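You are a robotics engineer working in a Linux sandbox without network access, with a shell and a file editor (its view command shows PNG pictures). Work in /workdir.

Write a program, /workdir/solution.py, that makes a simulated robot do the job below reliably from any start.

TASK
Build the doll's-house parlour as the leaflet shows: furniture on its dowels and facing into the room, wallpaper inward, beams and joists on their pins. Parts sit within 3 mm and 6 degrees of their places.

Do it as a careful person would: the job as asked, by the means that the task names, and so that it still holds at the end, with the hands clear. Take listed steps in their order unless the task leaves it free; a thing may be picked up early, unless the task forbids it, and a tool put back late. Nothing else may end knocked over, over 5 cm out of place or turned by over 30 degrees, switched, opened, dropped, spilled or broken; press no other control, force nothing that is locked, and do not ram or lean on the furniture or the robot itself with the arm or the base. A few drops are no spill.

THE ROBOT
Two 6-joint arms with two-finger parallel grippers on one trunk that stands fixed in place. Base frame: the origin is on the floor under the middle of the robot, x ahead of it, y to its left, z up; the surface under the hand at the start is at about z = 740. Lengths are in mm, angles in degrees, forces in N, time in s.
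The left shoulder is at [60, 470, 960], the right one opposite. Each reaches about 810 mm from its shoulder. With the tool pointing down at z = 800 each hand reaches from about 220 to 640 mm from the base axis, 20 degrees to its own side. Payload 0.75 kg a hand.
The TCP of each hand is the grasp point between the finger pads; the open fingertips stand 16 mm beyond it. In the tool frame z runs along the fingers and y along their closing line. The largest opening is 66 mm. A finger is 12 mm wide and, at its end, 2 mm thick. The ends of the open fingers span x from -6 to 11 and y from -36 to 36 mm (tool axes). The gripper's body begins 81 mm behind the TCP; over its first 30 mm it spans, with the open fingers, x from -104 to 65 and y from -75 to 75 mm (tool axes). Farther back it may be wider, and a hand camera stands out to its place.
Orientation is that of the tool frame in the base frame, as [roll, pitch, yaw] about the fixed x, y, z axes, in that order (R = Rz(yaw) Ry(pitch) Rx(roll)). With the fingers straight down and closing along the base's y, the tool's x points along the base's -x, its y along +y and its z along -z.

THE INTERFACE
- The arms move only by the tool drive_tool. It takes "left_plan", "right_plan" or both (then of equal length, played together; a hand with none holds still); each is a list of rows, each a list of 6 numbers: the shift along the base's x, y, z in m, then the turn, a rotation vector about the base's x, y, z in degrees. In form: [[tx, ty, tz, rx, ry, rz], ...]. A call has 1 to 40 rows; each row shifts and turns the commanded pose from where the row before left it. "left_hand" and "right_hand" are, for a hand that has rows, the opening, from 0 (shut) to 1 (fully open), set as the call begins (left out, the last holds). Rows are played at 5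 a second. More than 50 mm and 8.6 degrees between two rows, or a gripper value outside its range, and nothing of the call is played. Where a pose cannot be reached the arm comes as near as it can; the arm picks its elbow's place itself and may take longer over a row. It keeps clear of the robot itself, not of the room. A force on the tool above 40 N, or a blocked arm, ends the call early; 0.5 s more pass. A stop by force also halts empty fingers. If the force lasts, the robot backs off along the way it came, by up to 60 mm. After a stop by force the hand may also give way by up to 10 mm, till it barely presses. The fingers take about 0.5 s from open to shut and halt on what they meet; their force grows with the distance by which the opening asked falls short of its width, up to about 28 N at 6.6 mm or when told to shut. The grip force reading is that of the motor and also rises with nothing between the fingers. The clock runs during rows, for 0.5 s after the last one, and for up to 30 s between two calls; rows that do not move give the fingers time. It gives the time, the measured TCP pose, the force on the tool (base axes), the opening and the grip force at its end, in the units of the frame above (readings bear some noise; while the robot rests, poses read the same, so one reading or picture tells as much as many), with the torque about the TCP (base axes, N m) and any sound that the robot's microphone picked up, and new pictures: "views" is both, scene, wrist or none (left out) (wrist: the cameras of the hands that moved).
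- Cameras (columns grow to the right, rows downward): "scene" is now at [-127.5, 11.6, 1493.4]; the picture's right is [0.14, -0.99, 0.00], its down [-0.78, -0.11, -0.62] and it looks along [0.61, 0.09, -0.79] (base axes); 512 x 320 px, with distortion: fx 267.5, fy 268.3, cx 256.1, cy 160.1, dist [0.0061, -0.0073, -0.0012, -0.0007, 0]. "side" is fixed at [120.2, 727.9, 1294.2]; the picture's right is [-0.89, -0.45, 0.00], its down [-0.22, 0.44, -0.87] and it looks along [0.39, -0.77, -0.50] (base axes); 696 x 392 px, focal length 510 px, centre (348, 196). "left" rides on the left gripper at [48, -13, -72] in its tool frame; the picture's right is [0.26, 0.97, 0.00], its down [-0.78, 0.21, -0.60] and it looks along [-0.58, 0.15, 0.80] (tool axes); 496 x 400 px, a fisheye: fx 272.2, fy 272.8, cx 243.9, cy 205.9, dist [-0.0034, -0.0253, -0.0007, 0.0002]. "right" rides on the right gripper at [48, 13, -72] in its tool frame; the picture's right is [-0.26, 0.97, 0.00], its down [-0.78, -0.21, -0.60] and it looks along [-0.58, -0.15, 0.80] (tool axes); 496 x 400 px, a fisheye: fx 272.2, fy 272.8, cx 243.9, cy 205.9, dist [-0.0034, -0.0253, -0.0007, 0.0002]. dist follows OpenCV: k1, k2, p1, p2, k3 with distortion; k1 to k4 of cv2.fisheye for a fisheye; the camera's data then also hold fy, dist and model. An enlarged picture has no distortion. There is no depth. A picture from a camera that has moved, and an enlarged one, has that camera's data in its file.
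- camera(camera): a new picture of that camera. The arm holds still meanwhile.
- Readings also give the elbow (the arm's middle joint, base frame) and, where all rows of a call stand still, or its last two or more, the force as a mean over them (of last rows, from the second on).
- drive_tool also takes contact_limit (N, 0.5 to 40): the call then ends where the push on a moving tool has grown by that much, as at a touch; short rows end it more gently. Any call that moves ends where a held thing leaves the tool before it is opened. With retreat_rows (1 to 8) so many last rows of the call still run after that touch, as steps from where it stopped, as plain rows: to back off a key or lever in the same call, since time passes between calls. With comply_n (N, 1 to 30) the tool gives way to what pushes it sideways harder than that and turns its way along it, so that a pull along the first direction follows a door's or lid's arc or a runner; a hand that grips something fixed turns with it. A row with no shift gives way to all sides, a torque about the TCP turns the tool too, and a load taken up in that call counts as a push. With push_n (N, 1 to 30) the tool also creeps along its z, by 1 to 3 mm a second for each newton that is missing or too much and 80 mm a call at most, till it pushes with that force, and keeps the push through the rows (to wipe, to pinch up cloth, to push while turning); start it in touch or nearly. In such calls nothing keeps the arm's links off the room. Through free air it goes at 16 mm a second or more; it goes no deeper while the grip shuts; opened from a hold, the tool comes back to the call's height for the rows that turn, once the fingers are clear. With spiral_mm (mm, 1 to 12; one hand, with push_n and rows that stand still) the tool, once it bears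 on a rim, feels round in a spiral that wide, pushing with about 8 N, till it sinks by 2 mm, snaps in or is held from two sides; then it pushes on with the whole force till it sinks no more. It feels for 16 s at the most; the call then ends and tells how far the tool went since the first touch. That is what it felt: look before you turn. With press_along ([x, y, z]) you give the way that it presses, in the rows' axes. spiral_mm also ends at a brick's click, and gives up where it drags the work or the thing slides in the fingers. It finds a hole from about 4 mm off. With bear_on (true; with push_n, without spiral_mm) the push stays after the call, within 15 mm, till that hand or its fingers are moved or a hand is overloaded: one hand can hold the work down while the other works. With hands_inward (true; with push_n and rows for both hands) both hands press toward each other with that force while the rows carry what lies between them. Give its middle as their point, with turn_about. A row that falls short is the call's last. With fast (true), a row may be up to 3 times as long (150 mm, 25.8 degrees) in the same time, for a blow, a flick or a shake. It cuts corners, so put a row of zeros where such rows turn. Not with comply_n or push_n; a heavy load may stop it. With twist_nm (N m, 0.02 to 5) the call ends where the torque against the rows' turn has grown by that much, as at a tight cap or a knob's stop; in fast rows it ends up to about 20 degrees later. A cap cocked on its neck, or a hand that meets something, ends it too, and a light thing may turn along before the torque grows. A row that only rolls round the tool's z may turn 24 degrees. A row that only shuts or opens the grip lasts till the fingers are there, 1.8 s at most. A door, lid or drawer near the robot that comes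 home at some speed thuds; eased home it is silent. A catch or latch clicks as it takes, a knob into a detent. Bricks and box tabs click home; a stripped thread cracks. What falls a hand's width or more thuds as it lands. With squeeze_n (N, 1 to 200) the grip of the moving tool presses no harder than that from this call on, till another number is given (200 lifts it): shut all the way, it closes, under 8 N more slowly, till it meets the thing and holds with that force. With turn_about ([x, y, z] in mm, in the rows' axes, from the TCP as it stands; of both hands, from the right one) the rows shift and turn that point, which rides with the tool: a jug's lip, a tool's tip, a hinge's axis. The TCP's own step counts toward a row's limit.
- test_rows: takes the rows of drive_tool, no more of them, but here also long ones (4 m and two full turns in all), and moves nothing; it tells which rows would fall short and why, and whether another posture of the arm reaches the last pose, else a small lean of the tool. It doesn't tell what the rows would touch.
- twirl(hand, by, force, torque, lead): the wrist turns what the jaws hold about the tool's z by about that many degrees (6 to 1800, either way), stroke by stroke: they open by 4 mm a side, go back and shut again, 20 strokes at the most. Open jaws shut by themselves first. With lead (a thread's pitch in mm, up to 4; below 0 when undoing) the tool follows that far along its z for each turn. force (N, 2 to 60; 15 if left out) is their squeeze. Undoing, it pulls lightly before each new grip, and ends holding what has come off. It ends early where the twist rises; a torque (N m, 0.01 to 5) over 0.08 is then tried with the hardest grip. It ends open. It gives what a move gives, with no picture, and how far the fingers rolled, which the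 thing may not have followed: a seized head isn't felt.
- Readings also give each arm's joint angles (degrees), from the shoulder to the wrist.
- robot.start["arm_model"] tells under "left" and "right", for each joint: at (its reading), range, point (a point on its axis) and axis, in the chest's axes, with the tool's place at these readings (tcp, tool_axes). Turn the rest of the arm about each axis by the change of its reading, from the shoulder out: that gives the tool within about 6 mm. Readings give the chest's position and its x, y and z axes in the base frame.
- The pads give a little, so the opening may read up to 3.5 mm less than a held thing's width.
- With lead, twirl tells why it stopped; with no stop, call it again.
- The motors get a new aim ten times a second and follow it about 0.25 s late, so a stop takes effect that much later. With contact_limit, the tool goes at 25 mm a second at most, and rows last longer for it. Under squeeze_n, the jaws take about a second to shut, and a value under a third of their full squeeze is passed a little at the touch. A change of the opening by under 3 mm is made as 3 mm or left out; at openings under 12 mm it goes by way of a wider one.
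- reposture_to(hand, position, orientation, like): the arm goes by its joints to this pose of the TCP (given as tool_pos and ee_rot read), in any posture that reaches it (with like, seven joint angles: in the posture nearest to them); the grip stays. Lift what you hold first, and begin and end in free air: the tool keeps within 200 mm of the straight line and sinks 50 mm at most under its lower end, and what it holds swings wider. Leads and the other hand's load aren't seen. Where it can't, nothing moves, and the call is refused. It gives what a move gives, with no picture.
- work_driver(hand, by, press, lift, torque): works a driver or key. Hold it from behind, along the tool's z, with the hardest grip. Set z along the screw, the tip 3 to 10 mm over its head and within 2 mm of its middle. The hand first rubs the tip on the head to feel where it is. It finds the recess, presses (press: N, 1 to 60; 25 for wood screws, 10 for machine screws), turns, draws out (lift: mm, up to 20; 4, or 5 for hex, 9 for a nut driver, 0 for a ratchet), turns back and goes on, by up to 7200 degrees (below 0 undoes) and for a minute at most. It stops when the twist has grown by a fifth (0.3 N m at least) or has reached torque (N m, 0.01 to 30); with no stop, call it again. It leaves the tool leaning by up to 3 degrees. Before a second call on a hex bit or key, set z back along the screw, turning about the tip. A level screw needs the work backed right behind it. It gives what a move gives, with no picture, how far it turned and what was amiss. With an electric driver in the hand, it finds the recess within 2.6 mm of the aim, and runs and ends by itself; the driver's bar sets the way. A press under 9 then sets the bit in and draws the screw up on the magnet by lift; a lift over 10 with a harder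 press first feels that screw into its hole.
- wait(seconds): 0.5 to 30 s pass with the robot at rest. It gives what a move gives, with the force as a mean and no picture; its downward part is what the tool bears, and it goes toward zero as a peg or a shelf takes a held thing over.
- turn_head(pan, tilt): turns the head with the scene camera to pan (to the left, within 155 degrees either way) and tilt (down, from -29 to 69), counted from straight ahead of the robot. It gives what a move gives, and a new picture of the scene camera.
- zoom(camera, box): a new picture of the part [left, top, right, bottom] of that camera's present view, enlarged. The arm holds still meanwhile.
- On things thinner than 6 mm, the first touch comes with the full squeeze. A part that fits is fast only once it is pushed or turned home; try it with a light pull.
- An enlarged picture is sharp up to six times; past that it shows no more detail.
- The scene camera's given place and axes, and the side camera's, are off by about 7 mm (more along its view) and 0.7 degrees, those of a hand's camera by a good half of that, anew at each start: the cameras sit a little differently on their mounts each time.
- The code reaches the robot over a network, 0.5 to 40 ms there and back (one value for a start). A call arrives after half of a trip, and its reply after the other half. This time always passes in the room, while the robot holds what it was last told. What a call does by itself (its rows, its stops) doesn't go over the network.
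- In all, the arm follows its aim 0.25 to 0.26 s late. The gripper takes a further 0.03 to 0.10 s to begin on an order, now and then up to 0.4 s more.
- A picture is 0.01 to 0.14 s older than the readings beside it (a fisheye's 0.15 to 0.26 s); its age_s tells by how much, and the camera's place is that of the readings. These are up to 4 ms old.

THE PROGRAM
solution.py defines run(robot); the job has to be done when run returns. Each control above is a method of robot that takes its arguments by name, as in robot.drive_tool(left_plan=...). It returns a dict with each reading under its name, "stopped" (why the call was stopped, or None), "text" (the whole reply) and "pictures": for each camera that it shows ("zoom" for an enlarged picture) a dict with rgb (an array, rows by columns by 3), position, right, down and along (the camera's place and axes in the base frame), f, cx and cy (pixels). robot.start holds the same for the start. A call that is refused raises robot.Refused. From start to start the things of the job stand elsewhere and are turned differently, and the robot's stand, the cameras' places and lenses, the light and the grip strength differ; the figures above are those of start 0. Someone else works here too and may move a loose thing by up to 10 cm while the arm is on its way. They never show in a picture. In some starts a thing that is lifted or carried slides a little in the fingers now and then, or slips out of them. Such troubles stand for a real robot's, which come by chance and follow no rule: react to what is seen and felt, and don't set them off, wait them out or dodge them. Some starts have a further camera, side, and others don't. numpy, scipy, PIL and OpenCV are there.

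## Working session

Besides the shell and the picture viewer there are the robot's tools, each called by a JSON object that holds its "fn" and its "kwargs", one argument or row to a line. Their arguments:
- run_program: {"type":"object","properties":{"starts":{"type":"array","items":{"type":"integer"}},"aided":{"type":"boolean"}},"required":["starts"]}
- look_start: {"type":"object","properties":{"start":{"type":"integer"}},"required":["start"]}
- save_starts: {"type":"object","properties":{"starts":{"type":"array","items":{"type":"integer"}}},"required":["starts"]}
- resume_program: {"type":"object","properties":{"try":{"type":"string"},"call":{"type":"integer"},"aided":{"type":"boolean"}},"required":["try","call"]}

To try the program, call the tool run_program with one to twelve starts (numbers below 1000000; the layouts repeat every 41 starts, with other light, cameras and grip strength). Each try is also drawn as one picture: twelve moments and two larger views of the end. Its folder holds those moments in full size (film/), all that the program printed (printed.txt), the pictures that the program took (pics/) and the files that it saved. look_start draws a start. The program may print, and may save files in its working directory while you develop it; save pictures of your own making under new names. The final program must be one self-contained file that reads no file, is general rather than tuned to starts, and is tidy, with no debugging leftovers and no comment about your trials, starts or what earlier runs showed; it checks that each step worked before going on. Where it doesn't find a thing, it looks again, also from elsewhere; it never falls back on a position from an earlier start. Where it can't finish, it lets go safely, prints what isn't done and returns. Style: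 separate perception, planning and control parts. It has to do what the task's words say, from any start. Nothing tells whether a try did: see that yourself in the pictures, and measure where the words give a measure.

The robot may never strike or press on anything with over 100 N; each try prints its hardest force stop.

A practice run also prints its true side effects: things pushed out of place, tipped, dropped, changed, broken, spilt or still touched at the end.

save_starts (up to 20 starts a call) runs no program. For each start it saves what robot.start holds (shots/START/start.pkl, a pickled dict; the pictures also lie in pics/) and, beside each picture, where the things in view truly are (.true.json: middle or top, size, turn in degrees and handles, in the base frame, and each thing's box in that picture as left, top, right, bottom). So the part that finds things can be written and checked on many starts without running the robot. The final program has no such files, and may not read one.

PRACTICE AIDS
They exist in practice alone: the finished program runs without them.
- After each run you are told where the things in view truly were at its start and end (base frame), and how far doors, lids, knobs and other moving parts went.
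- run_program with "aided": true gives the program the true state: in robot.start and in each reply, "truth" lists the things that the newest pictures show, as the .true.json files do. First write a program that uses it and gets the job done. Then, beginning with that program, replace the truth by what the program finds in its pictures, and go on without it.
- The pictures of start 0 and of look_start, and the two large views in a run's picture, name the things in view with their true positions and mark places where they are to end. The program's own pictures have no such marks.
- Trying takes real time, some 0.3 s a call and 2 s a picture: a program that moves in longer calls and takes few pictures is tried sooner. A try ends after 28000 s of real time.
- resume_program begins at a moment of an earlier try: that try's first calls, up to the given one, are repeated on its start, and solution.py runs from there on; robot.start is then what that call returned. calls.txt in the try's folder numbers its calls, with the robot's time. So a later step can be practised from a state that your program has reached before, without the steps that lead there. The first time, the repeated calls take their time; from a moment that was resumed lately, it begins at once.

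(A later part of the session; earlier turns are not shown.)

```bash
cd /workdir && cat src/30_paths.py src/31_grasps.py src/40_hand.py src/42_moves.py
```

```text
# ======================================================================================
# Planning: clearance and paths
# ======================================================================================

SURROUNDINGS = [(np.array([brick((0, 60), both(300), (0, 330))], float), pose((155, 0, BENCH_TOP), turn(24 * Y))),
                (np.array([brick((60, 340), (440, 660), (BENCH_TOP, 50)),
                           brick((140, 340), (-640, -460), (BENCH_TOP, 35))], float), np.eye(4))]


class Obstacles:
    """Boxes to keep clear of, from a list of (corners of pieces, pose)."""

    def __init__(self, groups):
        low = np.vstack([corners.min(1) for corners, _ in groups])
        high = np.vstack([corners.max(1) for corners, _ in groups])
        poses = np.array([T for corners, T in groups for _ in corners])
        self.half, self.axes = (high - low) / 2, poses[:, :3, :3]
        self.centre = np.einsum("kij,kj->ki", self.axes, (low + high) / 2) + poses[:, :3, 3]
        self.extent = np.einsum("kij,kj->ki", np.abs(self.axes), self.half)

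    def clearance(self, pieces, poses, cap):
        """For each pose, the least gap (at most cap) between the pieces and the boxes."""
        if not len(poses):
            return np.zeros(0)
        corners = np.einsum("nij,mcj->nmci", poses[:, :3, :3], pieces, optimize=True) + poses[:, None, None, :3, 3]
        low, high = corners.min(2), corners.max(2)
        near = np.flatnonzero(((self.centre + self.extent > low.min((0, 1)) - cap)
                               & (self.centre - self.extent < high.max((0, 1)) + cap)).all(1))
        apart = np.maximum(np.abs((low + high)[:, :, None] / 2 - self.centre[near])
                           - (high - low)[:, :, None] / 2 - self.extent[near], 0)
        n, m, k = np.nonzero((apart ** 2).sum(-1) < cap ** 2)
        least, k = np.full(len(poses), float(cap)), near[k]
        if len(n):
            c = ((corners[n, m] - self.centre[k, None]) @ self.axes[k]).astype(np.float32)
            edges = c[:, [2, 1, 4, 5, 6, 7]] - c[:, [0, 0, 0, 1, 2, 3]]
            faces = np.cross(edges[:, [0, 0, 0, 1, 1]], edges[:, [1, 2, 5, 2, 5]])
            own = np.eye(3, dtype=np.float32)
            axes = np.concatenate([faces, np.broadcast_to(own, (len(c), 3, 3)),
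                                   np.cross(edges[:, :, None], own).reshape(-1, 18, 3)], 1)
            length = np.linalg.norm(axes, axis=2)
            shadow = c @ axes.transpose(0, 2, 1)
            gaps = np.maximum(shadow.min(1), -shadow.max(1)) - (np.abs(axes) @ self.half[k, :, None])[..., 0]
            np.minimum.at(least, n, np.where(length > 1e-3, gaps / (length + 1e-9), -np.inf).max(1))
        return least


class Space:
    """The room that one arm has, with what it carries. Its joint angles are the true ones."""

    def __init__(self, side, kit, bend, obstacles, opening, load=None):
        self.side, self.kit, self.bend, self.obstacles = side, kit, bend, obstacles
        self.pieces = hand_pieces(side, opening)
        if load is not None:
            self.pieces = np.vstack([self.pieces, load])

    def joints(self, tools):
        return backward(self.side, self.kit @ tools)

    def tools(self, q):
        return inverse(self.kit) @ forward(self.side, q)

    def reaches(self, q, margin=0.0):
        return within_limits(q - self.bend, margin) & (q[..., 2] > JOINT_LOW[2] - 2 + margin)

    def clearance(self, q, cap=40):
        links = inverse(self.kit) @ link_poses(self.side, np.atleast_2d(q))
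        return np.minimum(self.obstacles.clearance(self.pieces, links[:, 5], cap),
                          self.obstacles.clearance(FOREARM, links[:, 2], cap))

    def strides(self, q):
        """How far the hand's quickest corner goes between postures."""
        tools = forward(self.side, q)
        corners = np.einsum("nij,cj->nci", tools[:, :3, :3], self.pieces[:, [0, 3, 5, 6]].reshape(-1, 3))
        return np.linalg.norm(np.diff(corners + tools[:, None, :3, 3], axis=0), axis=2).max(1)

    def line(self, a, b, step=10):
        """Postures from a to b, straight in the joints."""
        length = self.strides(np.linspace(a, b, 5)).sum()
        return np.linspace(a, b, int(length / step) + 2)

    def straight(self, a, b, step=5):
        """Postures that take the tool straight from pose a to pose b."""
        count = int(np.linalg.norm(gap(a, b) * (1, 1, 1, 2, 2, 2)) / step) + 2
        return self.joints(np.array([blend(a, b, share) for share in np.linspace(0, 1, count)]))

    def _ways_out(self, q):
        """Short ways from a posture into freer air: up, back along the fingers, or some of each."""
        tool, ways = self.tools(q), [q[None]]
        inward = unit((apply(inverse(self.kit), SHOULDER * (1, self.side, 1)) - tool[:3, 3]) * (1, 1, 0))
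        for rise, back in ((50, 0), (110, 0), (170, 0), (40, 50), (110, 60), (0, 60)):
            for pull in (0, 15, 40, 80):
                way = self.straight(tool, shifted(tool, rise * Z - back * tool[:3, 2] + pull * inward), 12)
                if self.reaches(way[2:]).all() and np.abs(np.diff(way, axis=0)).max() < 15:
                    ways.append(way)
                    break
        return ways

    def _weigh(self, way, least):
        """A way, its clearances, and a cost for its time and its narrows."""
        clear = self.clearance(way)
        cost = self.strides(way) @ (1 / pace_for(clear[1:]) + np.maximum(1 - clear[1:] / 14, 0) ** 2)
        return way, clear, cost if clear.min() >= least else np.inf

    def route(self, start, goal):
        """A clear way between two postures and its clearances, or None."""
        ends = self.clearance(np.array([start, goal]))
        best = self._weigh(self.line(start, goal), min(ends.min() - 1.2, 3))
        if best[2] < 1.3 * self.strides(best[0]).sum() / pace_for(40) + 6:
            return best[:2]
        outs, ins = ([w for w in (self._weigh(way, min(end - 1.2, 2)) for way in self._ways_out(q)) if w[2] < np.inf]
                     for q, end in zip((start, goal), ends))
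        pairs = sorted(itertools.product(outs, ins), key=lambda p: p[0][2] + p[1][2] - 1.2 * (p[0][1][-1] + p[1][1][-1]))
        random = np.random.default_rng(1)
        for attempt in range(90 if pairs else 0):
            a, b = pairs[attempt % min(len(pairs), 10)]
            stops = [a[0][-1], b[0][-1]]
            if attempt >= 6:
                via = np.mean(stops, 0) + (0, -18, 0, 0, 0, 0) + random.normal(size=6) * (8, 10, 10, 20, 15, 30)
                stops.insert(1, np.clip(via, JOINT_LOW + 8, JOINT_HIGH - 8))
            middle = self._weigh(np.vstack([self.line(p, q)[1:] for p, q in zip(stops, stops[1:])]),
                                 min(a[1][-1] - 1.2, b[1][-1] - 1.2, 6))
            if a[2] + middle[2] + b[2] < best[2]:
                best = (np.vstack([a[0], middle[0], b[0][-2::-1]]), np.r_[a[1], middle[1], b[1][-2::-1]], a[2] + middle[2] + b[2])
            if attempt >= 3 and best[2] < a[2] + b[2] + 25 + 2 * attempt:
                break
        return best[:2] if best[2] < np.inf else None


def pace_for(clearance):
    """Millimetres a row at which the soft arm still keeps to its path closely enough."""
    return np.clip(1.3 * np.asarray(clearance, float), 6, 52)


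# ======================================================================================
# Planning: where the parts go, and how they can be held
# ======================================================================================

class Place:
    """Where a part of some kind belongs.

    Entry is how far above its seat it begins to engage, early how far above the seat it may
    be let go (being guided by then), and supports are the places of the parts that take it.
    """

    def __init__(self, kind, at, entry, early=0, supports=()):
        self.kind, self.pose, self.entry, self.early, self.supports = kind, at, entry, early, supports
        self.part = None

    def takes(self, part):
        """Count a part as set here, if it lies closely enough."""
        turns = self.pose @ SYMMETRIES[self.kind]
        angle = min(np.linalg.norm(gap(at, part.pose)[3:]) for at in turns) if self.kind != "table" else lean_of(part.pose)
        if np.linalg.norm(part.middle - apply(self.pose, part.shape.middle)) < 2.6 and angle < 4.5:
            self.part, part.place = part, self
        return self.part is part


def leaflet_steps():
    """The places, grouped in the steps of the leaflet."""
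    def on_dowels(kind, x, y, yaw):
        return Place(kind, upright(x, y, FLOOR_TOP, yaw), 6.5)

    def spanning(kind, a, b, z, yaw, entry, early):
        x, y = (a.pose[:2, 3] + b.pose[:2, 3]) / 2
        return Place(kind, upright(x, y, z, yaw), entry, early, (a, b))

    posts = back_left, back_right, front_left, front_right = [
        Place("post", upright(x, y, FLOOR_TOP, -90), 11) for x, y in SOCKETS]
    eaves = FLOOR_TOP + POST_HEIGHT
    beams = [spanning("beam", back_left, back_right, eaves, -90, 11, 5),
             spanning("beam", front_left, front_right, eaves, -90, 11, 5)]
    return [[on_dowels("fireplace", 52, 0, -90), on_dowels("dresser", 52, 61, -90), on_dowels("clock", 53, -63, -90)],
            [on_dowels("table", -18, 32, -90), on_dowels("armchair", -14, -42, -125)],
            posts,
            [spanning("long wall", back_left, back_right, FLOOR_TOP, -90, POST_HEIGHT, 40)],
            [spanning("window wall", back_left, front_left, FLOOR_TOP, 0, POST_HEIGHT, 40),
             spanning("door wall", back_right, front_right, FLOOR_TOP, 180, POST_HEIGHT, 40)],
            beams,
            [Place("joist", upright(0, y, eaves + BEAM_HEIGHT, 0), 9.4, 3, beams) for y in (36, -36)]]


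class Pinch:
    """A block of a part, in some frame, on whose two faces across one axis the pads can bear."""

    def __init__(self, axis, xs, ys, zs, frame=None, cost=0.0):
        self.axis, self.spans, self.cost = axis, np.sort([xs, ys, zs], axis=1), cost
        self.frame = np.eye(4) if frame is None else frame


def by_faces(xs, ys, zs, axes=(0, 1)):
    return [Pinch(axis, xs, ys, zs) for axis in axes]


def by_corners(xs, ys, zs):
    """Pinches on two opposite upright edges of a block."""
    angle, half = np.degrees(np.arctan2(np.ptp(ys), np.ptp(xs))), np.hypot(np.ptp(xs), np.ptp(ys)) / 2
    return [Pinch(0, both(half), both(2.5), zs, upright(np.mean(xs), np.mean(ys), 0, yaw), 2.5) for yaw in both(angle)]


def by_pin(x, radius, zs):
    return [Pinch(0, both(radius), both(radius), zs, upright(x, 0, 0, yaw), 3.0) for yaw in range(-45, 46, 15)]


def wall_pinches(half, clear):
    return [Pinch(1, both(half), both(2), (90, 107.6))] + [Pinch(1, (clear * s, half * s), both(2), (0, 107.6)) for s in (-1, 1)]


PINCHES = {
    "clock": [p for block in ((both(9.9), both(6.8), (64.4, 84.9)), (both(7.4), (-5.2, 6.2), (22, 64.4)))
              for p in by_faces(*block) + by_corners(*block)],
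    "fireplace": by_faces(both(26), (-4.9, 8.9), (8.2, 48.2), [0]) + by_corners(both(26), (-4.9, 8.9), (8.2, 48.2))
                 + by_faces(both(28), both(8.95), (48.2, 51.8))
                 + [Pinch(1, (16 * s, 26 * s), (-4.9, 8.9), (8.2, 48.2)) for s in (-1, 1)]
                 + [p for xs in ((-26, -16), (16, 26)) for p in by_corners(xs, (-4.9, 8.9), (8.2, 38.2))],
    "dresser": [Pinch(0, both(23), (-1.8, 8.9), (36, 79)), Pinch(1, both(23), (-1.8, 8.9), (36, 76)),
                Pinch(1, both(23), (-4.85, 8.9), (76.2, 78.9))] + by_faces(both(23), both(8.9), (0, 36))
               + by_corners(both(23), (-1.8, 8.9), (36, 76)) + by_corners(both(23), both(8.9), (0, 36)),
    "armchair": [Pinch(0, both(16.8), both(15), (0, 27)), Pinch(0, both(16.8), (9.7, 15.3), (20, 43)),
                 Pinch(1, both(16), (9.2, 15.8), (28, 43))],
    "table": [Pinch(0, both(21), both(3), (26, 33)), Pinch(0, both(13.65), both(3), (0, 7.9)),
              Pinch(2, (8, 20), both(8), (26, 33))],
    "post": [Pinch(0, both(8.75), both(8.75), (0, POST_HEIGHT))],
    "long wall": wall_pinches(94.3, 64), "door wall": wall_pinches(59.2, 29), "window wall": wall_pinches(59.2, 29),
    "beam": by_faces((0, 108.8), both(9), (0, BEAM_HEIGHT), (1, 2)) + by_pin(36, 2.35, (BEAM_HEIGHT, BEAM_HEIGHT + 8.8)),
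    "joist": by_faces((0, 74), both(6.5), (0, 8.7), (1, 2))}

PAD = np.array([3.0, 0, 6.5])
PAD_POINTS = np.array([(x, 0, z) for x in np.linspace(-1, 8, 7) for z in np.linspace(-0.5, 13.5, 10)])


class Grasps:
    """The ways to hold a kind of part: tool poses in its frame, their widths and a cost for weakness.

    Grasps of one family differ only by a symmetry of the part.
    """

    def __init__(self, kind):
        self.own = Obstacles([(SHAPES[kind].blocks, np.eye(4))])
        poses, width, cost = (np.concatenate(c) for c in zip(*map(self._on_block, PINCHES[kind])))
        copies = len(SYMMETRIES[kind])
        self.poses = (SYMMETRIES[kind][:, None] @ poses).reshape(-1, 4, 4)
        self.width, self.cost, self.families = np.tile(width, copies), np.tile(cost, copies), len(poses)

    def _on_block(self, pinch):
        axis, spans, width = pinch.axis, pinch.spans, np.ptp(pinch.spans[pinch.axis])
        closing, across, tiny = np.eye(3)[axis], np.eye(3)[axis - 1], np.ptp(spans, axis=1).max() < 10
        steps = [[span.mean()] if k == axis else
                 np.linspace(*span + (3, -3), int(np.clip(np.ptp(span) / 7, 1, 8)) * 2 - 1) if np.ptp(span) > 13 else
                 span.mean() + (np.arange(-7.5, 8, 1.25) if tiny else np.array([-7.5, -3.5, 0, 3.5, 7.5])) for k, span in enumerate(spans)]
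        turns = [np.c_[np.cross(y, z), y, z] for y in (closing, -closing)
                 for z in [turn(angle * closing) @ across for angle in range(0, 360, 10)]]
        poses = np.array([pose(spot - R @ PAD, R) for spot in itertools.product(*steps) for R in turns])
        pads = PAD_POINTS @ poses[:, :3, :3].transpose(0, 2, 1) + poses[:, None, :3, 3]
        bears = ((pads > spans[:, 0] - 0.3) & (pads < spans[:, 1] + 0.3)).all(2)
        count = bears.sum(1) + 1e-9
        spread = np.linalg.norm(PAD_POINTS - (bears @ PAD_POINTS / count[:, None])[:, None], axis=2)
        strength = (spread * bears).sum(1) / count
        good = (count > 7.5) & (strength > 1.5) if tiny else (count > 13) & (strength > 2.3)
        poses, cost = pinch.frame @ poses[good], (pinch.cost + 0.8 * (5 - strength) + 1.5 * (1 - count / len(PAD_POINTS)))[good]
        fingers = hand_pieces(1, width + (3.5 if tiny else 1))[:4]
        palm = np.vstack([hand_pieces(side, 0)[4:] for side in (-1, 1)])
        free = self.own.clearance(palm, poses, 10) > 8
        for nudge in ((1.5, 0, 1.5), (-1.5, 0, 0), (0, 0, -12)):
            free[free] = self.own.clearance(fingers, poses[free] @ pose(np.array(nudge) * (0.6 if tiny else 1)), 1) > 0.2
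        return poses[free], np.full(free.sum(), width), cost[free]


GRASPS = Book(Grasps)


# ======================================================================================
# Control: one arm
# ======================================================================================

class Trouble(Exception):
    """A step did not go as planned."""


class Hand:
    """Drives one arm, making up for its joints' sag and friction."""

    def __init__(self, link, name):
        self.link, self.name, self.side = link, name, SIDES[name]
        self.command = None
        self.slack = np.zeros((6, 2))
        self.slack_doubt = np.tile(np.diag([0.15, 0.07]) ** 2, (6, 1, 1))
        self.read(link.robot.start)

    def read(self, reply):
        """Take the joint angles, refined by the finer reading of the tool's pose."""
        q = np.delete(np.array(reply[self.name + "_joint angles"], float), 2)
        self.read_tool = pose(reply[self.name + "_tool_pos"], Rotation.from_euler(
            "xyz", reply[self.name + "_ee_rot"], degrees=True).as_matrix())
        weight = np.array([12, 12, 12, 20, 20, 20])
        J = joint_motions(self.side, q, self.read_tool[:3, 3]) * weight[:, None]
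        miss = gap(forward(self.side, q), self.read_tool) * weight
        self.q = q + np.linalg.solve(J.T @ J + 20 ** 2 * np.eye(6), J.T @ miss)
        self.opening = float(reply[self.name + "_opening"])
        self.force = np.array(reply[self.name + "_contact_force"], float)

    def _lead(self, q, heading):
        """How far the command has to lie beyond each joint to keep it moving that way (0: to rest)."""
        levers = gravity_levers(self.side, q)
        sag = levers @ (1.0, 0.55, 0.2) + levers[:, 2] * (0, 0, 0, 0.3, 0.1, 0)
        friction = np.array([0.34, 0.05 + 0.57 * abs(sag[1]), 0.33, 0.13, 0.13, 0.28])
        return -sag + heading * (friction + self.slack[:, 1])

    def _learn(self, miss, heading, travel):
        """Update the estimates of the command and of the friction by how far a move fell short."""
        self.slack_doubt[:, 0, 0] += (0.002 * min(travel, 60)) ** 2 + 0.02 ** 2
        self.slack_doubt[:, 1, 1] += (0.0006 * min(travel, 60)) ** 2
        h = np.c_[np.ones(6), heading] * np.abs(heading)[:, None]
        ph = np.einsum("jab,jb->ja", self.slack_doubt, h)
        gain = ph / ((ph * h).sum(1) + 0.08 ** 2)[:, None]
        self.slack_doubt -= gain[:, :, None] * ph[:, None]
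        self.slack[:, 1] = np.clip(self.slack[:, 1] + gain[:, 1] * miss, -0.12, 0.3)
        self.command = forward(self.side, backward(self.side, self.command) - gain[:, 0] * miss)

    def _lose_track(self):
        self.command = forward(self.side, self.q + self._lead(self.q, 0))
        self.slack_doubt[:, 0, 0] += 0.5 ** 2

    def _rows_to(self, goal):
        """Rows that take the command to a pose, in the steps of 0.1 mm and 0.01 degrees that the robot takes."""
        step, rows = gap(self.command, goal), []
        for left in range(int(max(np.linalg.norm(step[:3]) / 49, np.linalg.norm(step[3:]) / 8.5)) + 1, 0, -1):
            step = gap(self.command, goal) / left
            shift, angle = step[:3].round(1), step[3:].round(2)
            self.command = pose(self.command[:3, 3] + shift, turn(angle) @ self.command[:3, :3])
            rows.append([*(shift / 1000).round(4).tolist(), *angle.tolist()])
        return rows

    def swing_to(self, q):
        """Go by the joints, through free air, to a known command."""
        goal = forward(self.side, q + self._lead(q, 0))
        self.link.call("reposture_to", hand=self.name, position=goal[:3, 3].tolist(), like=np.insert(q, 2, 0).tolist(),
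                       orientation=Rotation.from_matrix(goal[:3, :3]).as_euler("xyz", degrees=True).tolist())
        self.command = goal

    def follow(self, postures, free=True, settle=2, opening=None, look=False, **options):
        """Play postures (as readings), one a row. Free says that nothing is expected to touch."""
        if self.command is None:
            self._lose_track()
        postures = np.reshape(postures, (-1, 6))
        commands, heading, anchor, start = [], np.zeros(6), self.q.copy(), self.q.copy()
        for index, q in enumerate(postures):
            ahead = postures[min(index + 2, len(postures) - 1)] - anchor
            heading = np.where(np.abs(ahead) > (0.02, 0.04, 0.04, 0.05, 0.05, 0.1), np.sign(ahead), heading)
            heading = np.where(np.abs(q - anchor) > 0.1, np.sign(q - anchor), heading)
            anchor = np.where(heading * (q - anchor) > 0, q, anchor)
            commands.append(q + self._lead(q, heading))
        if commands:
            commands += [commands[-1]] * settle + [postures[-1] + self._lead(postures[-1], 0)]
        rows = [row for c in commands for row in self._rows_to(forward(self.side, c))] or [[0.0] * 6] * settle
        if opening is not None:
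            options[self.name + "_hand"] = float(np.clip(opening / FULL_OPENING, 0, 1))
        for chunk in np.array_split(np.arange(len(rows)), (len(rows) + 39) // 40):
            views = "wrist" if look and chunk[-1] == len(rows) - 1 else "none"
            reply = self.link.call("drive_tool", views=views, **{self.name + "_plan": [rows[k] for k in chunk]}, **options)
            if reply["stopped"]:
                self._lose_track()
                raise Trouble(f"the {self.name} arm stopped: {reply['stopped']}")
            if "out of reach" in reply["text"]:
                free = False
        if free and commands:
            self._learn((postures[-1] - self.q) * (np.abs(self.q - start) > 0.04), heading, np.linalg.norm(self.q - start))
        return reply


class Link:
    """The robot, and the latest of its readings."""

    def __init__(self, robot):
        self.robot, self.listeners = robot, []

    def call(self, control, **arguments):
        try:
            reply = getattr(self.robot, control)(**arguments)
        except self.robot.Refused as refusal:
            raise Trouble(f"{control} was refused: {refusal}") from None
        if "left_tool_pos" in reply:
            for listener in self.listeners:
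                listener(reply)
        return reply


# ======================================================================================
# Control: moves in the kit frame
# ======================================================================================

def rest_pose(side):
    """Where a hand waits, in the base frame: out to its side, pointing down."""
    return pose((330, 480 * side, 1040), np.diag([-1.0, 1, -1]))


class Mover:
    def __init__(self, world, planner, eyes):
        self.world, self.planner, self.eyes = world, planner, eyes

    def _readings(self, hand, tools):
        return [self.world.reckoning.readings(hand.side, tool) for tool in tools]

    def _route(self, hand, tool, opening=None):
        """Tool poses, one a row, that lead round all obstacles, and their clearances; or None."""
        space = self.planner.space(hand, opening=max(hand.opening, opening or 0))
        goal = space.joints(tool)
        if not space.reaches(goal, -1) or space.clearance(goal)[0] < 0.5:
            return None
        found = space.route(space.joints(self.world.tool(hand)), goal)
        if found is None:
            return None
        way, clear = found
        rows = np.r_[0, np.cumsum(np.maximum(space.strides(way) / pace_for(clear[1:]), np.abs(np.diff(way, axis=0)).max(1) / 9))]
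        marks = np.linspace(0, rows[-1], int(rows[-1]) + 2)[1:]
        return space.tools(np.array([np.interp(marks, rows, joint) for joint in way.T]).T), np.interp(marks, rows, clear)

    def travel(self, hand, tool, opening=None, look=False, check=None):
        """Take a hand to a pose. The other hand makes way if it has to.

        Before narrows, and before the end if there is a check to make of the view, it stops to look.
        """
        route, other = self._route(hand, tool, opening), self.world.other(hand)
        if route is None and not self.world.load(other) and not self.resting(other):
            self.rest(other)
            route = self._route(hand, tool, opening)
        if route is None:
            raise Trouble(f"no clear way for the {hand.name} hand")
        way, clear = route
        roomy = np.flatnonzero((clear > 17) & (np.linalg.norm(way[:, :3, 3] - tool[:3, 3], axis=1) > (45 if check else 0)))
        if len(roomy) > 3 and (check or clear[roomy[-1]:].min() < 12) and hand in self.eyes.mounts:
            view = self.eyes.from_hand(hand, hand.follow(self._readings(hand, way[:roomy[-1] + 1]), opening=opening, look=True))
            way = way[roomy[-1] + 1:]
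            if check:
                check(view)
        return hand.follow(self._readings(hand, way), opening=opening, look=look)

    def resting(self, hand):
        return np.linalg.norm(gap(hand.read_tool, rest_pose(hand.side))) < 30

    def rest(self, hand):
        if not self.resting(hand):
            route = self._route(hand, inverse(self.world.reckoning.kit) @ rest_pose(hand.side))
            if route is None:
                raise Trouble(f"no clear way back for the {hand.name} hand")
            hand.follow(self._readings(hand, route[0]))

    def glide(self, hand, *tools, step=5, **options):
        """Go straight from pose to pose, by step mm a row."""
        way = [self.world.tool(hand)]
        for tool in tools:
            start, count = way[-1], int(np.linalg.norm(gap(way[-1], tool) * (1, 1, 1, 2, 2, 2)) / step) + 1
            way += [blend(start, tool, (k + 1) / count) for k in range(count)]
        return hand.follow(self._readings(hand, way[1:]), **options)

    def carry(self, part, *poses, **options):
        """Glide so that a held part goes through some poses."""
        return self.glide(part.holder, *[at @ inverse(part.grip) for at in poses], **options)

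    def circle(self, part, at, radii):
        """Lead a held part twice round a pose, in a level spiral between two radii."""
        offsets = [radius * turn(45 * k * Z)[0] for k, radius in enumerate(np.linspace(*radii, 16))] + [0 * Z]
        tool = at @ inverse(part.grip)
        part.holder.follow(self._readings(part.holder, [shifted(tool, offset) for offset in offsets]), free=False)

    @staticmethod
    def open_to(hand, opening, look=False, **options):
        return hand.follow([], opening=opening, settle=4, look=look, **options)

    @staticmethod
    def relax(hand):
        """Take the spring out of an arm that bears on something."""
        hand.follow([hand.q], free=False, settle=0)
```

```bash
cd /workdir && cat src/33_plans.py src/23_world.py src/22_reckon.py
```

```text
# ======================================================================================
# Planning: which hand holds a part how, and where the hands meet and look from
# ======================================================================================

PLAY, STAND_OFF, LIFT, HOVER = 14.0, 34.0, 28.0, 5.0
SKEWS = [angle * way for angle in (6, 11, 15, 19, 23) for way in (1, -1)]


def strain(side, q, bend, leeway=0.0):
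    """A cost for postures near the arm's limits, infinite beyond them."""
    room = np.minimum(q - bend - JOINT_LOW, JOINT_HIGH - q + bend)
    room[..., 2] = np.minimum(q[..., 2] - JOINT_LOW[2], room[..., 2] - 8)
    cost = (np.maximum(1 - room / (10, 9, 26, 20, 18, 20), 0) ** 2 * (4, 4, 5, 4, 4, 4)).sum(-1)
    return np.where((room + leeway > (2, 0.8, 1.5, 4, 3, 4)).all(-1), cost, np.inf)


def crowding(clearance, least=2.2, leeway=0.0):
    return np.where(clearance + leeway > least, 5 * np.maximum(1 - (clearance - least) / 8, 0) ** 2, np.inf)


def varied(poses, cost, count, apart=9.0):
    """Indices of cheap poses that differ from each other."""
    marks = np.c_[poses[:, :3, 3], 28 * poses[:, :3, 2], 10 * poses[:, :3, 0]]
    cost, chosen = cost.copy(), []
    while len(chosen) < count and np.isfinite(cost.min()):
        chosen.append(cost.argmin())
        distance = np.linalg.norm(marks - marks[chosen[-1]], axis=1)
        cost += np.where(distance < apart, np.inf, 0.5 * np.exp(-distance / 18))
    return np.array(chosen, int)


def skewing(angle):
    """The turn of the tool by which the pads meet a thin part askew."""
    return motion(np.r_[0, 0, 0, angle * X], PAD)


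def leaning(angle):
    """The turn of a wall about its foot."""
    return pose(rotation=turn(angle * X))


def taking(tools):
    """The stations, as (tool poses, play of the fingers), of picking a part up."""
    return ([(tools @ pose(-back * Z), PLAY) for back in (0, 14, STAND_OFF)]
            + [(pose(14 * Z) @ tools, 0), (pose(LIFT * Z) @ tools @ pose(-4 * Z), 0)])


def leaving(tools, early, top):
    """The stations of lowering a part from top to early above its seat, and letting it go."""
    return ([(pose((early + up) * Z) @ tools @ pose(-back * Z), 7) for up, back in ((0, 0), (1, 14), (3, 28))]
            + [(pose(rise * Z) @ tools, 0) for rise in ((early + top) / 2, top)])


class Hold:
    """One hand's grasp on a part: the tool's pose in the part's frame, and its skew as the fingers shut."""

    def __init__(self, hand, grasp, width, weakness, skew=0.0):
        self.hand, self.grasp, self.width, self.weakness, self.skew = hand, grasp, width, weakness, skew

    @property
    def opening(self):
        return min(self.width + PLAY, FULL_OPENING)


class Landing:
    """How a held part is set: its final pose and how early it is let go.

    A wall at the edge of reach enters its slots leaning, and is then held askew.
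    """

    def __init__(self, cost, seat, entry, early, skew, lean):
        self.cost, self.seat, self.entry, self.early, self.skew, self.lean = cost, seat, entry, early, skew, lean

    def at(self, height):
        """The part's pose on its way in, some way short of its seat."""
        mouth = self.seat[:3, 3] + (self.entry - 1.5) * Z
        return motion(np.r_[0, 0, 0, self.lean * self.seat[:3, 0]], mouth) @ shifted(self.seat, height * Z)


class Plan:
    """The holds that take a part to a place, and its poses where they change."""

    def __init__(self, cost, place, holds, meetings=()):
        self.cost, self.place, self.holds, self.meetings = cost, place, holds, meetings


class Planner:
    def __init__(self, world):
        self.world = world

    def obstacles(self, ignore=(), arm=None):
        """The fixtures, the parts but for some, and maybe an arm."""
        things = FIXTURES + [p for p in self.world.parts if p not in ignore]
        groups = [(thing.shape.blocks, thing.pose) for thing in things] + SURROUNDINGS
        if arm:
            links = self.world.links(arm)
            groups += [(hand_blocks(arm.side, arm.opening), links[5]), (FOREARM, links[2]), (UPPER_LINK, links[1])]
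        return Obstacles(groups)

    def space(self, hand, obstacles=None, opening=None):
        """The room for a hand, by default as things stand now."""
        world, load = self.world, self.world.load(hand)
        bend, shift = world.reckoning.errors(hand.side, hand.q)
        carried = apply(load.grip, load.shape.blocks) if load and obstacles is None else None
        return Space(hand.side, shifted(world.reckoning.kit, -shift), bend,
                     obstacles or self.obstacles([load], world.other(hand)),
                     hand.opening if opening is None else opening, carried)

    def _rate(self, hand, obstacles, widths, stations):
        """The cost of each of some ways for a hand, given their stations."""
        space, cost, postures = self.space(hand, obstacles), np.zeros(len(widths)), []
        leeway = 1.3 if self.world.load(hand) and len(widths) < 25 else 0.0
        for tools, _ in stations:
            alive, q = np.isfinite(cost), np.zeros((len(widths), 6))
            q[alive] = space.joints(tools[alive])
            postures.append(q)
            cost[alive] = np.maximum(cost[alive], strain(hand.side, q[alive], space.bend, leeway))
            cost[np.abs(q - postures[0]).max(1) > 70] = np.inf
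        clear = np.full(len(widths), 10.0)
        for width, (q, (_, play)) in itertools.product(np.unique(widths), zip(postures, stations)):
            chosen = np.flatnonzero((widths == width) & np.isfinite(cost) & (clear > 2 - leeway))
            if len(chosen):
                space.pieces = hand_pieces(hand.side, min(width + play, FULL_OPENING))
                clear[chosen] = np.minimum(clear[chosen], space.clearance(q[chosen], 10))
        return cost + crowding(clear, leeway=leeway)

    @staticmethod
    def _cheapest(count, variants, rate):
        """For each of some grasps, the least cost among some (extra cost, variant), and that variant."""
        cost, best = np.full(count, np.inf), np.zeros((count,) + np.shape(variants[0][1]))
        for extra, variant in variants:
            chosen = np.flatnonzero(cost > extra + 1)
            rated = rate(chosen, variant) + extra
            better = chosen[rated < cost[chosen]]
            cost[chosen], best[better] = np.minimum(cost[chosen], rated), variant
        return cost, best

    def _askew(self, hand, obstacles, part, at, grasps, widths, skew, stations):
        cost = self._rate(hand, obstacles, widths, stations(at @ grasps @ skewing(skew)))
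        alive = np.flatnonzero(np.isfinite(cost) & (skew != 0))
        if len(alive):
            pieces = hand_pieces(hand.side, widths[0] + PLAY)
            cost[alive[GRASPS[part.name].own.clearance(pieces, grasps[alive] @ skewing(skew), 4) < 3]] = np.inf
        return cost

    def picking(self, hand, part, awkward):
        """The cost of each grasp for picking a part up where it is, and its skew."""
        grasps, obstacles = GRASPS[part.name], self.obstacles([part])
        variants = [(0, 0)] + [(2 + abs(skew) / 5, skew) for skew in SKEWS if awkward and part.name in WALLS]
        cost, skews = self._cheapest(len(grasps.poses), variants, lambda k, skew: self._askew(
            hand, obstacles, part, part.pose, grasps.poses[k], grasps.width[k], skew, taking))
        return cost + 0.6 * grasps.cost + 0.012 * np.linalg.norm(grasps.poses[:, :3, 3] - part.shape.middle, axis=1), skews

    def setting(self, hand, part, place, grasps, widths, awkward):
        """For grasps on a part: the cost of setting it in its place, and its (early, skew, lean)."""
        obstacles, top = self.obstacles([part]), place.entry + HOVER + 3
        earlies = [((early > 0) * (2 + 2 * early / max(place.early, 1)), early)
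                   for early in np.unique(place.early * np.array([0, 0.35, 0.65, 1]))]
        cost, how = self._cheapest(len(grasps), [(extra, (early, 0, 0)) for extra, early in earlies], lambda k, way: self._rate(
            hand, obstacles, widths[k], leaving(place.pose @ grasps[k], way[0], top)))
        if awkward and part.name in WALLS and not np.isfinite(cost).any():
            cost, how = self._cheapest(
                len(grasps), [(extra + abs(skew) / 5, (early, skew, 0)) for extra, early in earlies for skew in SKEWS],
                lambda k, way: self._askew(hand, obstacles, part, place.pose, grasps[k], widths[k], way[1],
                                           lambda tools: leaving(tools, way[0], place.entry - 8)))
            entering, how[:, 2] = self._cheapest(len(grasps), [(abs(lean) / 4, lean) for lean in SKEWS], lambda k, lean: self._rate(
                hand, obstacles, widths[k], [(pose(rise * Z) @ place.pose @ leaning(lean) @ grasps[k], 0) for rise in (top + 5, place.entry - 4)]))
            cost += 3 + entering / 2
        pads = (grasps @ np.r_[PAD, 1])[:, :3]
        lever = np.linalg.norm(np.cross(pads * (1, 1, 0), Z) * grasps[:, :3, 1], axis=1)
        return cost + 0.035 * lever + 0.008 * np.linalg.norm(pads - part.shape.middle, axis=1), how

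    def _finishing(self, hand, part, place, awkward):
        """The cost of each listed grasp for the last stage, with the part turned whichever way suits."""
        grasps = GRASPS[part.name]
        cost = self.setting(hand, part, place, grasps.poses, grasps.width, awkward)[0].reshape(-1, grasps.families)
        return np.tile(cost.min(0), len(cost)) + grasps.cost

    def landing(self, part, place):
        """How the hand that holds a part can set it in a place; or None."""
        turns = SYMMETRIES[part.name]
        cost, how = self.setting(part.holder, part, place, turns @ inverse(part.grip), np.full(len(turns), part.hold.width), True)
        best = cost.argmin()
        return Landing(cost[best], place.pose @ turns[best], place.entry, *how[best]) if np.isfinite(cost[best]) else None

    def _fitting(self, giver, taker, grasps, widths):
        """The cost, for lack of room between the hands, of each grasp by which the taker may take over."""
        blocks = hand_blocks(giver.hand.side, giver.opening - 4)
        obstacles = Obstacles([(blocks, giver.grasp), (blocks, giver.grasp @ pose(-25 * Z))])
        clear = np.full(len(grasps), 14.0)
        for width, back in itertools.product(np.unique(widths), (0, 20)):
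            chosen = np.flatnonzero((widths == width) & (clear > 4))
            if len(chosen):
                pieces = hand_pieces(taker.side, min(width + PLAY, FULL_OPENING))
                clear[chosen] = np.minimum(clear[chosen], obstacles.clearance(pieces, grasps[chosen] @ pose(-back * Z), 14))
        return crowding(clear, 5) + 1.5 * np.maximum(grasps[:, :3, 2] @ giver.grasp[:3, 2] - 0.1, 0)

    def _chains(self, part, place, picks, ends):
        """Sequences of holds that take a part to its place, cheapest first, as (cost, holds)."""
        grasps, hands = GRASPS[part.name], self.world.hands

        def holds(hand, cost, count, skews=np.zeros(len(grasps.poses))):
            return [(cost[k], Hold(hand, grasps.poses[k], grasps.width[k], grasps.cost[k], skews[k]))
                    for k in varied(grasps.poses, cost, count)]

        if part.holder:
            firsts, landing = [(0, part.hold)], self.landing(part, place)
            found = [(landing.cost + part.hold.weakness - 1.5, [part.hold])] if landing else []
        else:
            found = [(cost, [hold]) for hand in hands for cost, hold in holds(hand, picks[hand][0] + ends[hand], 3, picks[hand][1])]
            firsts = [entry for hand in hands for entry in holds(hand, picks[hand][0] + 0.4 * grasps.cost, 14, picks[hand][1])]
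        lasts = {hand: varied(grasps.poses, ends[hand], 400 if part.holder else 90, 4 if part.holder else 7) for hand in hands}

        def extend(cost, chain, chosen, rest, count):
            taker = self.world.other(chain[-1].hand)
            total = np.full(len(grasps.poses), np.inf)
            total[chosen] = cost + 3.5 + rest[chosen] + self._fitting(chain[-1], taker, grasps.poses[chosen], grasps.width[chosen])
            return [(c, chain + [hold]) for c, hold in holds(taker, total, count)]

        def close(cost, chain):
            taker = self.world.other(chain[-1].hand)
            return extend(cost, chain, lasts[taker], ends[taker], 3)

        found += [entry for cost, hold in firsts for entry in close(cost, [hold])]
        if min([cost for cost, _ in found], default=np.inf) > 11:
            between = varied(grasps.poses, grasps.cost, 250)
            for cost, hold in sorted(firsts, key=lambda entry: entry[0])[:8]:
                if len(lasts[hold.hand]):
                    found += [entry for link in extend(cost, [hold], between, grasps.cost, 30 if part.holder else 8)
                              for entry in close(*link)]
        return sorted(found, key=lambda entry: entry[0])

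    def meeting(self, part, giver, taker):
        """A pose of the part, low over the mat, at which one hold can pass to the other; or None."""
        turns = Rotation.random(1500, random_state=0).as_matrix()
        spots = np.array(list(itertools.product((-150, -90), (-90, 0, 90), (110, 170, 240))))
        poses = np.tile(np.eye(4), (len(turns) * len(spots), 1, 1))
        poses[:, :3, :3] = np.repeat(turns, len(spots), 0)
        middle = (giver.grasp[:3, 3] + taker.grasp[:3, 3]) / 2
        poses[:, :3, 3] = np.tile(spots, (len(turns), 1)) - poses[:, :3, :3] @ middle
        obstacles = self.obstacles([part])
        cost, postures = np.tile(spots[:, 2] / 70, len(turns)) + 0.7 * (1 - poses[:, 2, 2]), []
        for hold, back in itertools.product((giver, taker), (0, STAND_OFF + 15)):
            space = self.space(hold.hand, obstacles, hold.opening)
            q = space.joints(poses @ hold.grasp @ pose(-back * Z))
            cost += strain(hold.hand.side, q, space.bend) + ((q[:, 3] / 150) ** 2 + (q[:, 5] / 190) ** 2 + ((q[:, 4] - 60) / 70) ** 2) / 2
            postures.append((space, q))
        best = np.argsort(cost)[:400]
        best = best[np.isfinite(cost[best])]
        if not len(best):
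            return None
        clear = obstacles.clearance(part.shape.blocks, poses[best], 30)
        for space, q in postures:
            clear = np.minimum(clear, space.clearance(q[best], 30))
        cost = cost[best] + crowding(clear / 3, 6)
        return poses[best[cost.argmin()]] if np.isfinite(cost.min()) else None

    def _parkings(self, part):
        """Free poses on the mat, within reach of both hands, in which a part can rest."""
        shape, turns = part.shape, RESTING_TURNS[part.name]
        turns = turns[(turns[:, 2, 2] > 0.9) | (np.arange(len(turns)) % 3 == 0)]
        obstacles = Obstacles([(thing.shape.blocks, thing.pose) for thing in FIXTURES[1:] + self.world.parts if thing is not part])
        poses = []
        for R, side in itertools.product(turns, (-1, 1)):
            spots = np.array([(x, side * y, 0) for y in range(0, 330, 40) for x in (-140, -160, -120)])
            at = np.array([pose(spot - (R @ shape.middle) * (1, 1, 0) - (shape.points @ R[2]).min() * Z, R) for spot in spots])
            free = (obstacles.clearance(shape.blocks, at, 20) > 18) & ((at[:, 0, :3] @ shape.points.T).min(1) + at[:, 0, 3] > MAT_X[0] + 6)
            poses += list(at[free][[0, 3, 6][:(free.sum() + 2) // 3]][1 if side > 0 else 0:][:2])
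        return np.array(poses).reshape(-1, 4, 4)

    def _by_parking(self, part, picks, ends):
        """A plan that sets a part down where it can be taken again by a better grasp; or None."""
        grasps, obstacles, poses = GRASPS[part.name], self.obstacles([part]), self._parkings(part)

        def legs(hand, tools, widths, cost, stations):
            rated = self._rate(hand, obstacles, np.tile(widths, len(poses)), stations((poses[:, None] @ tools).reshape(-1, 4, 4)))
            return rated.reshape(len(poses), -1) + cost

        onward, options = 30 + 6.0 * (poses[:, 2, 2] < 0.9) + np.abs(poses[:, 1, 3]) / 30, []
        for hand in self.world.hands:
            k = varied(grasps.poses, ends[hand], 50, 7)
            if len(k) and len(poses):
                onward = np.minimum(onward, legs(hand, grasps.poses[k], grasps.width[k], ends[hand][k] + 0.6 * grasps.cost[k], taking).min(1))
        for hand in [part.holder] if part.holder else self.world.hands:
            if part.holder:
                k, tools, widths, cost = [0], part.hold.grasp[None], np.array([part.hold.width]), 0
            else:
                k = varied(grasps.poses, picks[hand][0] + 0.6 * grasps.cost, 40, 7)
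                tools, widths, cost = grasps.poses[k], grasps.width[k], (picks[hand][0] + 0.6 * grasps.cost)[k]
            if len(tools) and len(poses):
                total = legs(hand, tools, widths, cost, lambda at: leaving(at, 0, HOVER + 3)) + onward[:, None] + 5 + 4 * (poses[:, 2, 2, None] < 0.9)
                spot, best = np.unravel_index(total.argmin(), total.shape)
                options.append(Plan(total.min(), Place(part.name, poses[spot], 0), [Hold(hand, tools[best], widths[best], grasps.cost[k[best]])]))
        return min((plan for plan in options if np.isfinite(plan.cost)), key=lambda plan: plan.cost, default=None)

    def plan(self, part, place):
        """The cheapest workable plan that brings a part to its place, or nearer to that; or None."""
        best = None
        if part.holder:
            part.hold.grasp = inverse(part.grip)
        for awkward in (False, True) if part.name in WALLS else (False,):
            picks = {hand: self.picking(hand, part, awkward) for hand in self.world.hands if not part.holder}
            ends = {hand: self._finishing(hand, part, place, awkward and not any_end) for hand in self.world.hands}
            any_end = any(np.isfinite(cost).any() for cost in ends.values())
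            for cost, holds in self._chains(part, place, picks, ends)[:12]:
                meetings = [self.meeting(part, a, b) for a, b in zip(holds, holds[1:])]
                if all(at is not None for at in meetings):
                    best = Plan(cost, place, holds, meetings)
                    break
            if best and best.cost < 14:
                return best
        parked = None if part.name in WALLS or not any_end else self._by_parking(part, picks, ends)
        return min(filter(None, (best, parked)), key=lambda plan: plan.cost, default=None)

    def vantages(self, hand, focus, keep_clear):
        """Some (cost, tool pose) from which a hand's camera looks at a point, clear of the other hand's poses."""
        camera, gaze = np.array([48, -13 * hand.side, -72]), turn((-7 * hand.side, -15, 0))
        poses = []
        for heading, dip, roll in itertools.product(range(0, 360, 20), (18, 32, 46, 62), (0, -50, 50, -100, 100)):
            R = turn(heading * Z) @ turn((dip - 90) * Y) @ np.diag([-1.0, 1, -1]) @ turn(roll * Z)
            poses += [pose(focus - distance * R[:, 2] - R @ gaze.T @ camera, R @ gaze.T) for distance in (155, 200, 260)]
        poses, other = np.array(poses), self.world.other(hand)
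        space = self.space(hand)
        q = space.joints(poses)
        cost = strain(hand.side, q, space.bend) + np.linalg.norm(q - hand.q, axis=1) / 150
        cost[q[:, 2] < 25] = np.inf
        chosen = np.flatnonzero(np.isfinite(cost))
        if len(chosen):
            blocks = hand_blocks(other.side, other.opening + PLAY)
            ahead = Obstacles([(blocks, tool) for tool in keep_clear]).clearance(space.pieces, poses[chosen], 40)
            cost[chosen] += crowding(np.minimum(space.clearance(q[chosen]), ahead - 8) / 3, 6)
        return [(cost[k], poses[k]) for k in varied(poses, cost, 22, 40)]


class Part(Body):
    """A loose part: where it is, how surely, and which hand holds it."""

    def __init__(self, kind, at, doubt):
        super().__init__(kind, SHAPES[kind], at)
        self.doubt, self.holder, self.grip, self.hold, self.place = doubt, None, None, None, None


class World:
    """What is known of the bench and the arms, in the kit frame."""

    def __init__(self, kit, hands):
        self.reckoning, self.hands, self.parts = Reckoning(kit), hands, []

    def tool(self, hand):
        return self.reckoning.tool(hand.side, hand.q)

    def links(self, hand):
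        bend, shift = self.reckoning.errors(hand.side, hand.q)
        return inverse(self.reckoning.kit) @ pose(shift) @ link_poses(hand.side, hand.q + bend)

    def other(self, hand):
        return next(h for h in self.hands if h is not hand)

    def load(self, hand):
        return next((part for part in self.parts if part.holder is hand), None)

    def loose(self):
        return [part for part in self.parts if not part.holder and not part.place]

    def unseat(self, part):
        if part.place:
            part.place.part, part.place = None, None

    def forget(self, part):
        self.unseat(part)
        self.parts.remove(part)

    def refresh(self, _reply=None):
        for hand in self.hands:
            self.reckoning.arrive(hand.side, hand.q)
        for part in self.parts:
            if part.holder:
                part.pose = self.tool(part.holder) @ part.grip

    def attach(self, part, hand):
        part.holder, part.grip = hand, inverse(self.tool(hand)) @ part.pose

    def finger_masks(self, hand, tool=None):
        tool = self.tool(hand) if tool is None else tool
        return [Body("finger", FINGER_MASKS[s], tool @ pose((0, s * hand.opening / 2, 0))) for s in (-1, 1)]

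    def arm_masks(self, hand):
        links = self.links(hand)
        return (self.finger_masks(hand) + [Body("palm", PALM_MASKS[hand.side], links[5])]
                + [Body("link", shape, links[k]) for k, shape in LINK_MASKS.items()])


class Reckoning:
    """Where the kit and the hands truly are, given what the motors read.

    A Kalman filter learns the kit's place and each arm's errors (of its joints' zeros, gears
    and sag, and of its links) from what the hand cameras see. It also follows a remainder that
    holds only near the present posture.
    """

    ARM = np.r_[[1.6] * 6, [0.5] * 12, [0.3] * 6, [0.06] * 3, [0.12] * 3, [1.0] * 8, [0.5] * 3]
    FLEETING = np.r_[24:30, 38:41]

    def __init__(self, kit):
        self.first_kit, self.last = kit, {}
        self.covariance = np.diag(np.r_[12, 12, 12, 0.8, self.ARM, self.ARM] ** 2)
        self.state = np.zeros(len(self.covariance))

    @property
    def kit(self):
        return pose(self.first_kit[:3, 3] + self.state[:3], turn(self.state[3] * Z) @ self.first_kit[:3, :3])

    def _slots(self, side):
        return 4 + np.arange(len(self.ARM)) + (side < 0) * len(self.ARM)

    @staticmethod
    def _features(side, q):
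        links, angle = link_poses(side, q), np.radians(q - (30, 35, 75, 0, 60, 0))
        sag = gravity_levers(side, q) @ (1.0, 0.55, 0.4)
        bend = np.hstack([np.diag(f) for f in (np.ones(6), np.sin(angle), np.cos(angle) - 1, sag, np.ones(6))])
        return bend, np.c_[np.eye(3), links[1, :3, 2], links[2, :3, 2], links[5, :3, :3], np.eye(3)]

    def errors(self, side, q):
        """What has to be added to the joint angles, and then to the tool's position."""
        bend, shift = self._features(side, q)
        state = self.state[self._slots(side)]
        return bend @ state[:30], shift @ state[30:]

    def tool(self, side, q):
        """The tool's pose in the kit frame at these readings."""
        bend, shift = self.errors(side, q)
        return inverse(self.kit) @ shifted(forward(side, q + bend), shift)

    def readings(self, side, tool):
        """The readings at which the tool has this pose in the kit frame."""
        goal = self.kit @ tool
        q = backward(side, goal)
        for _ in range(3):
            bend, shift = self.errors(side, q)
            q = backward(side, shifted(goal, -shift)) - bend
        return q

    def arrive(self, side, q):
        kept = np.exp(-np.linalg.norm(q - self.last.get(side, q)) / 40)
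        self.last[side], slots = q, self._slots(side)[self.FLEETING]
        self.state[slots] *= kept
        self.covariance[slots] *= kept
        self.covariance[:, slots] *= kept
        self.covariance[slots, slots] += (1 - kept ** 2) * self.ARM[self.FLEETING] ** 2

    def _sensitivity(self, side, q, pivot):
        bend, shift = self._features(side, q)
        kit, H = self.kit, np.zeros((6, len(self.state)))
        H[:3, :3], H[:, 3] = -np.eye(3), -np.r_[np.radians(np.cross(Z, apply(kit, pivot) - kit[:3, 3])), Z]
        H[:, self._slots(side)] = np.c_[joint_motions(side, q + self.errors(side, q)[0], apply(kit, pivot)) @ bend,
                                        np.vstack([shift, 0 * shift])]
        return np.kron(np.eye(2), kit[:3, :3].T) @ H

    def doubt(self, side, q, pivot):
        """Covariance of the hand's pose, as a motion about pivot."""
        H = self._sensitivity(side, q, pivot)
        return H @ self.covariance @ H.T + spread_of(0.25, 0.07)

    def learn(self, side, q, pivot, twist, information):
        """Take in that the hand was seen to lie off by twist."""
        prior = self.doubt(side, q, pivot)
        gain = self.covariance @ self._sensitivity(side, q, pivot).T @ np.linalg.inv(prior)
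        self.state += gain @ twist
        self.covariance -= gain @ (prior - np.linalg.inv(np.linalg.inv(prior) + information)) @ gain.T
```

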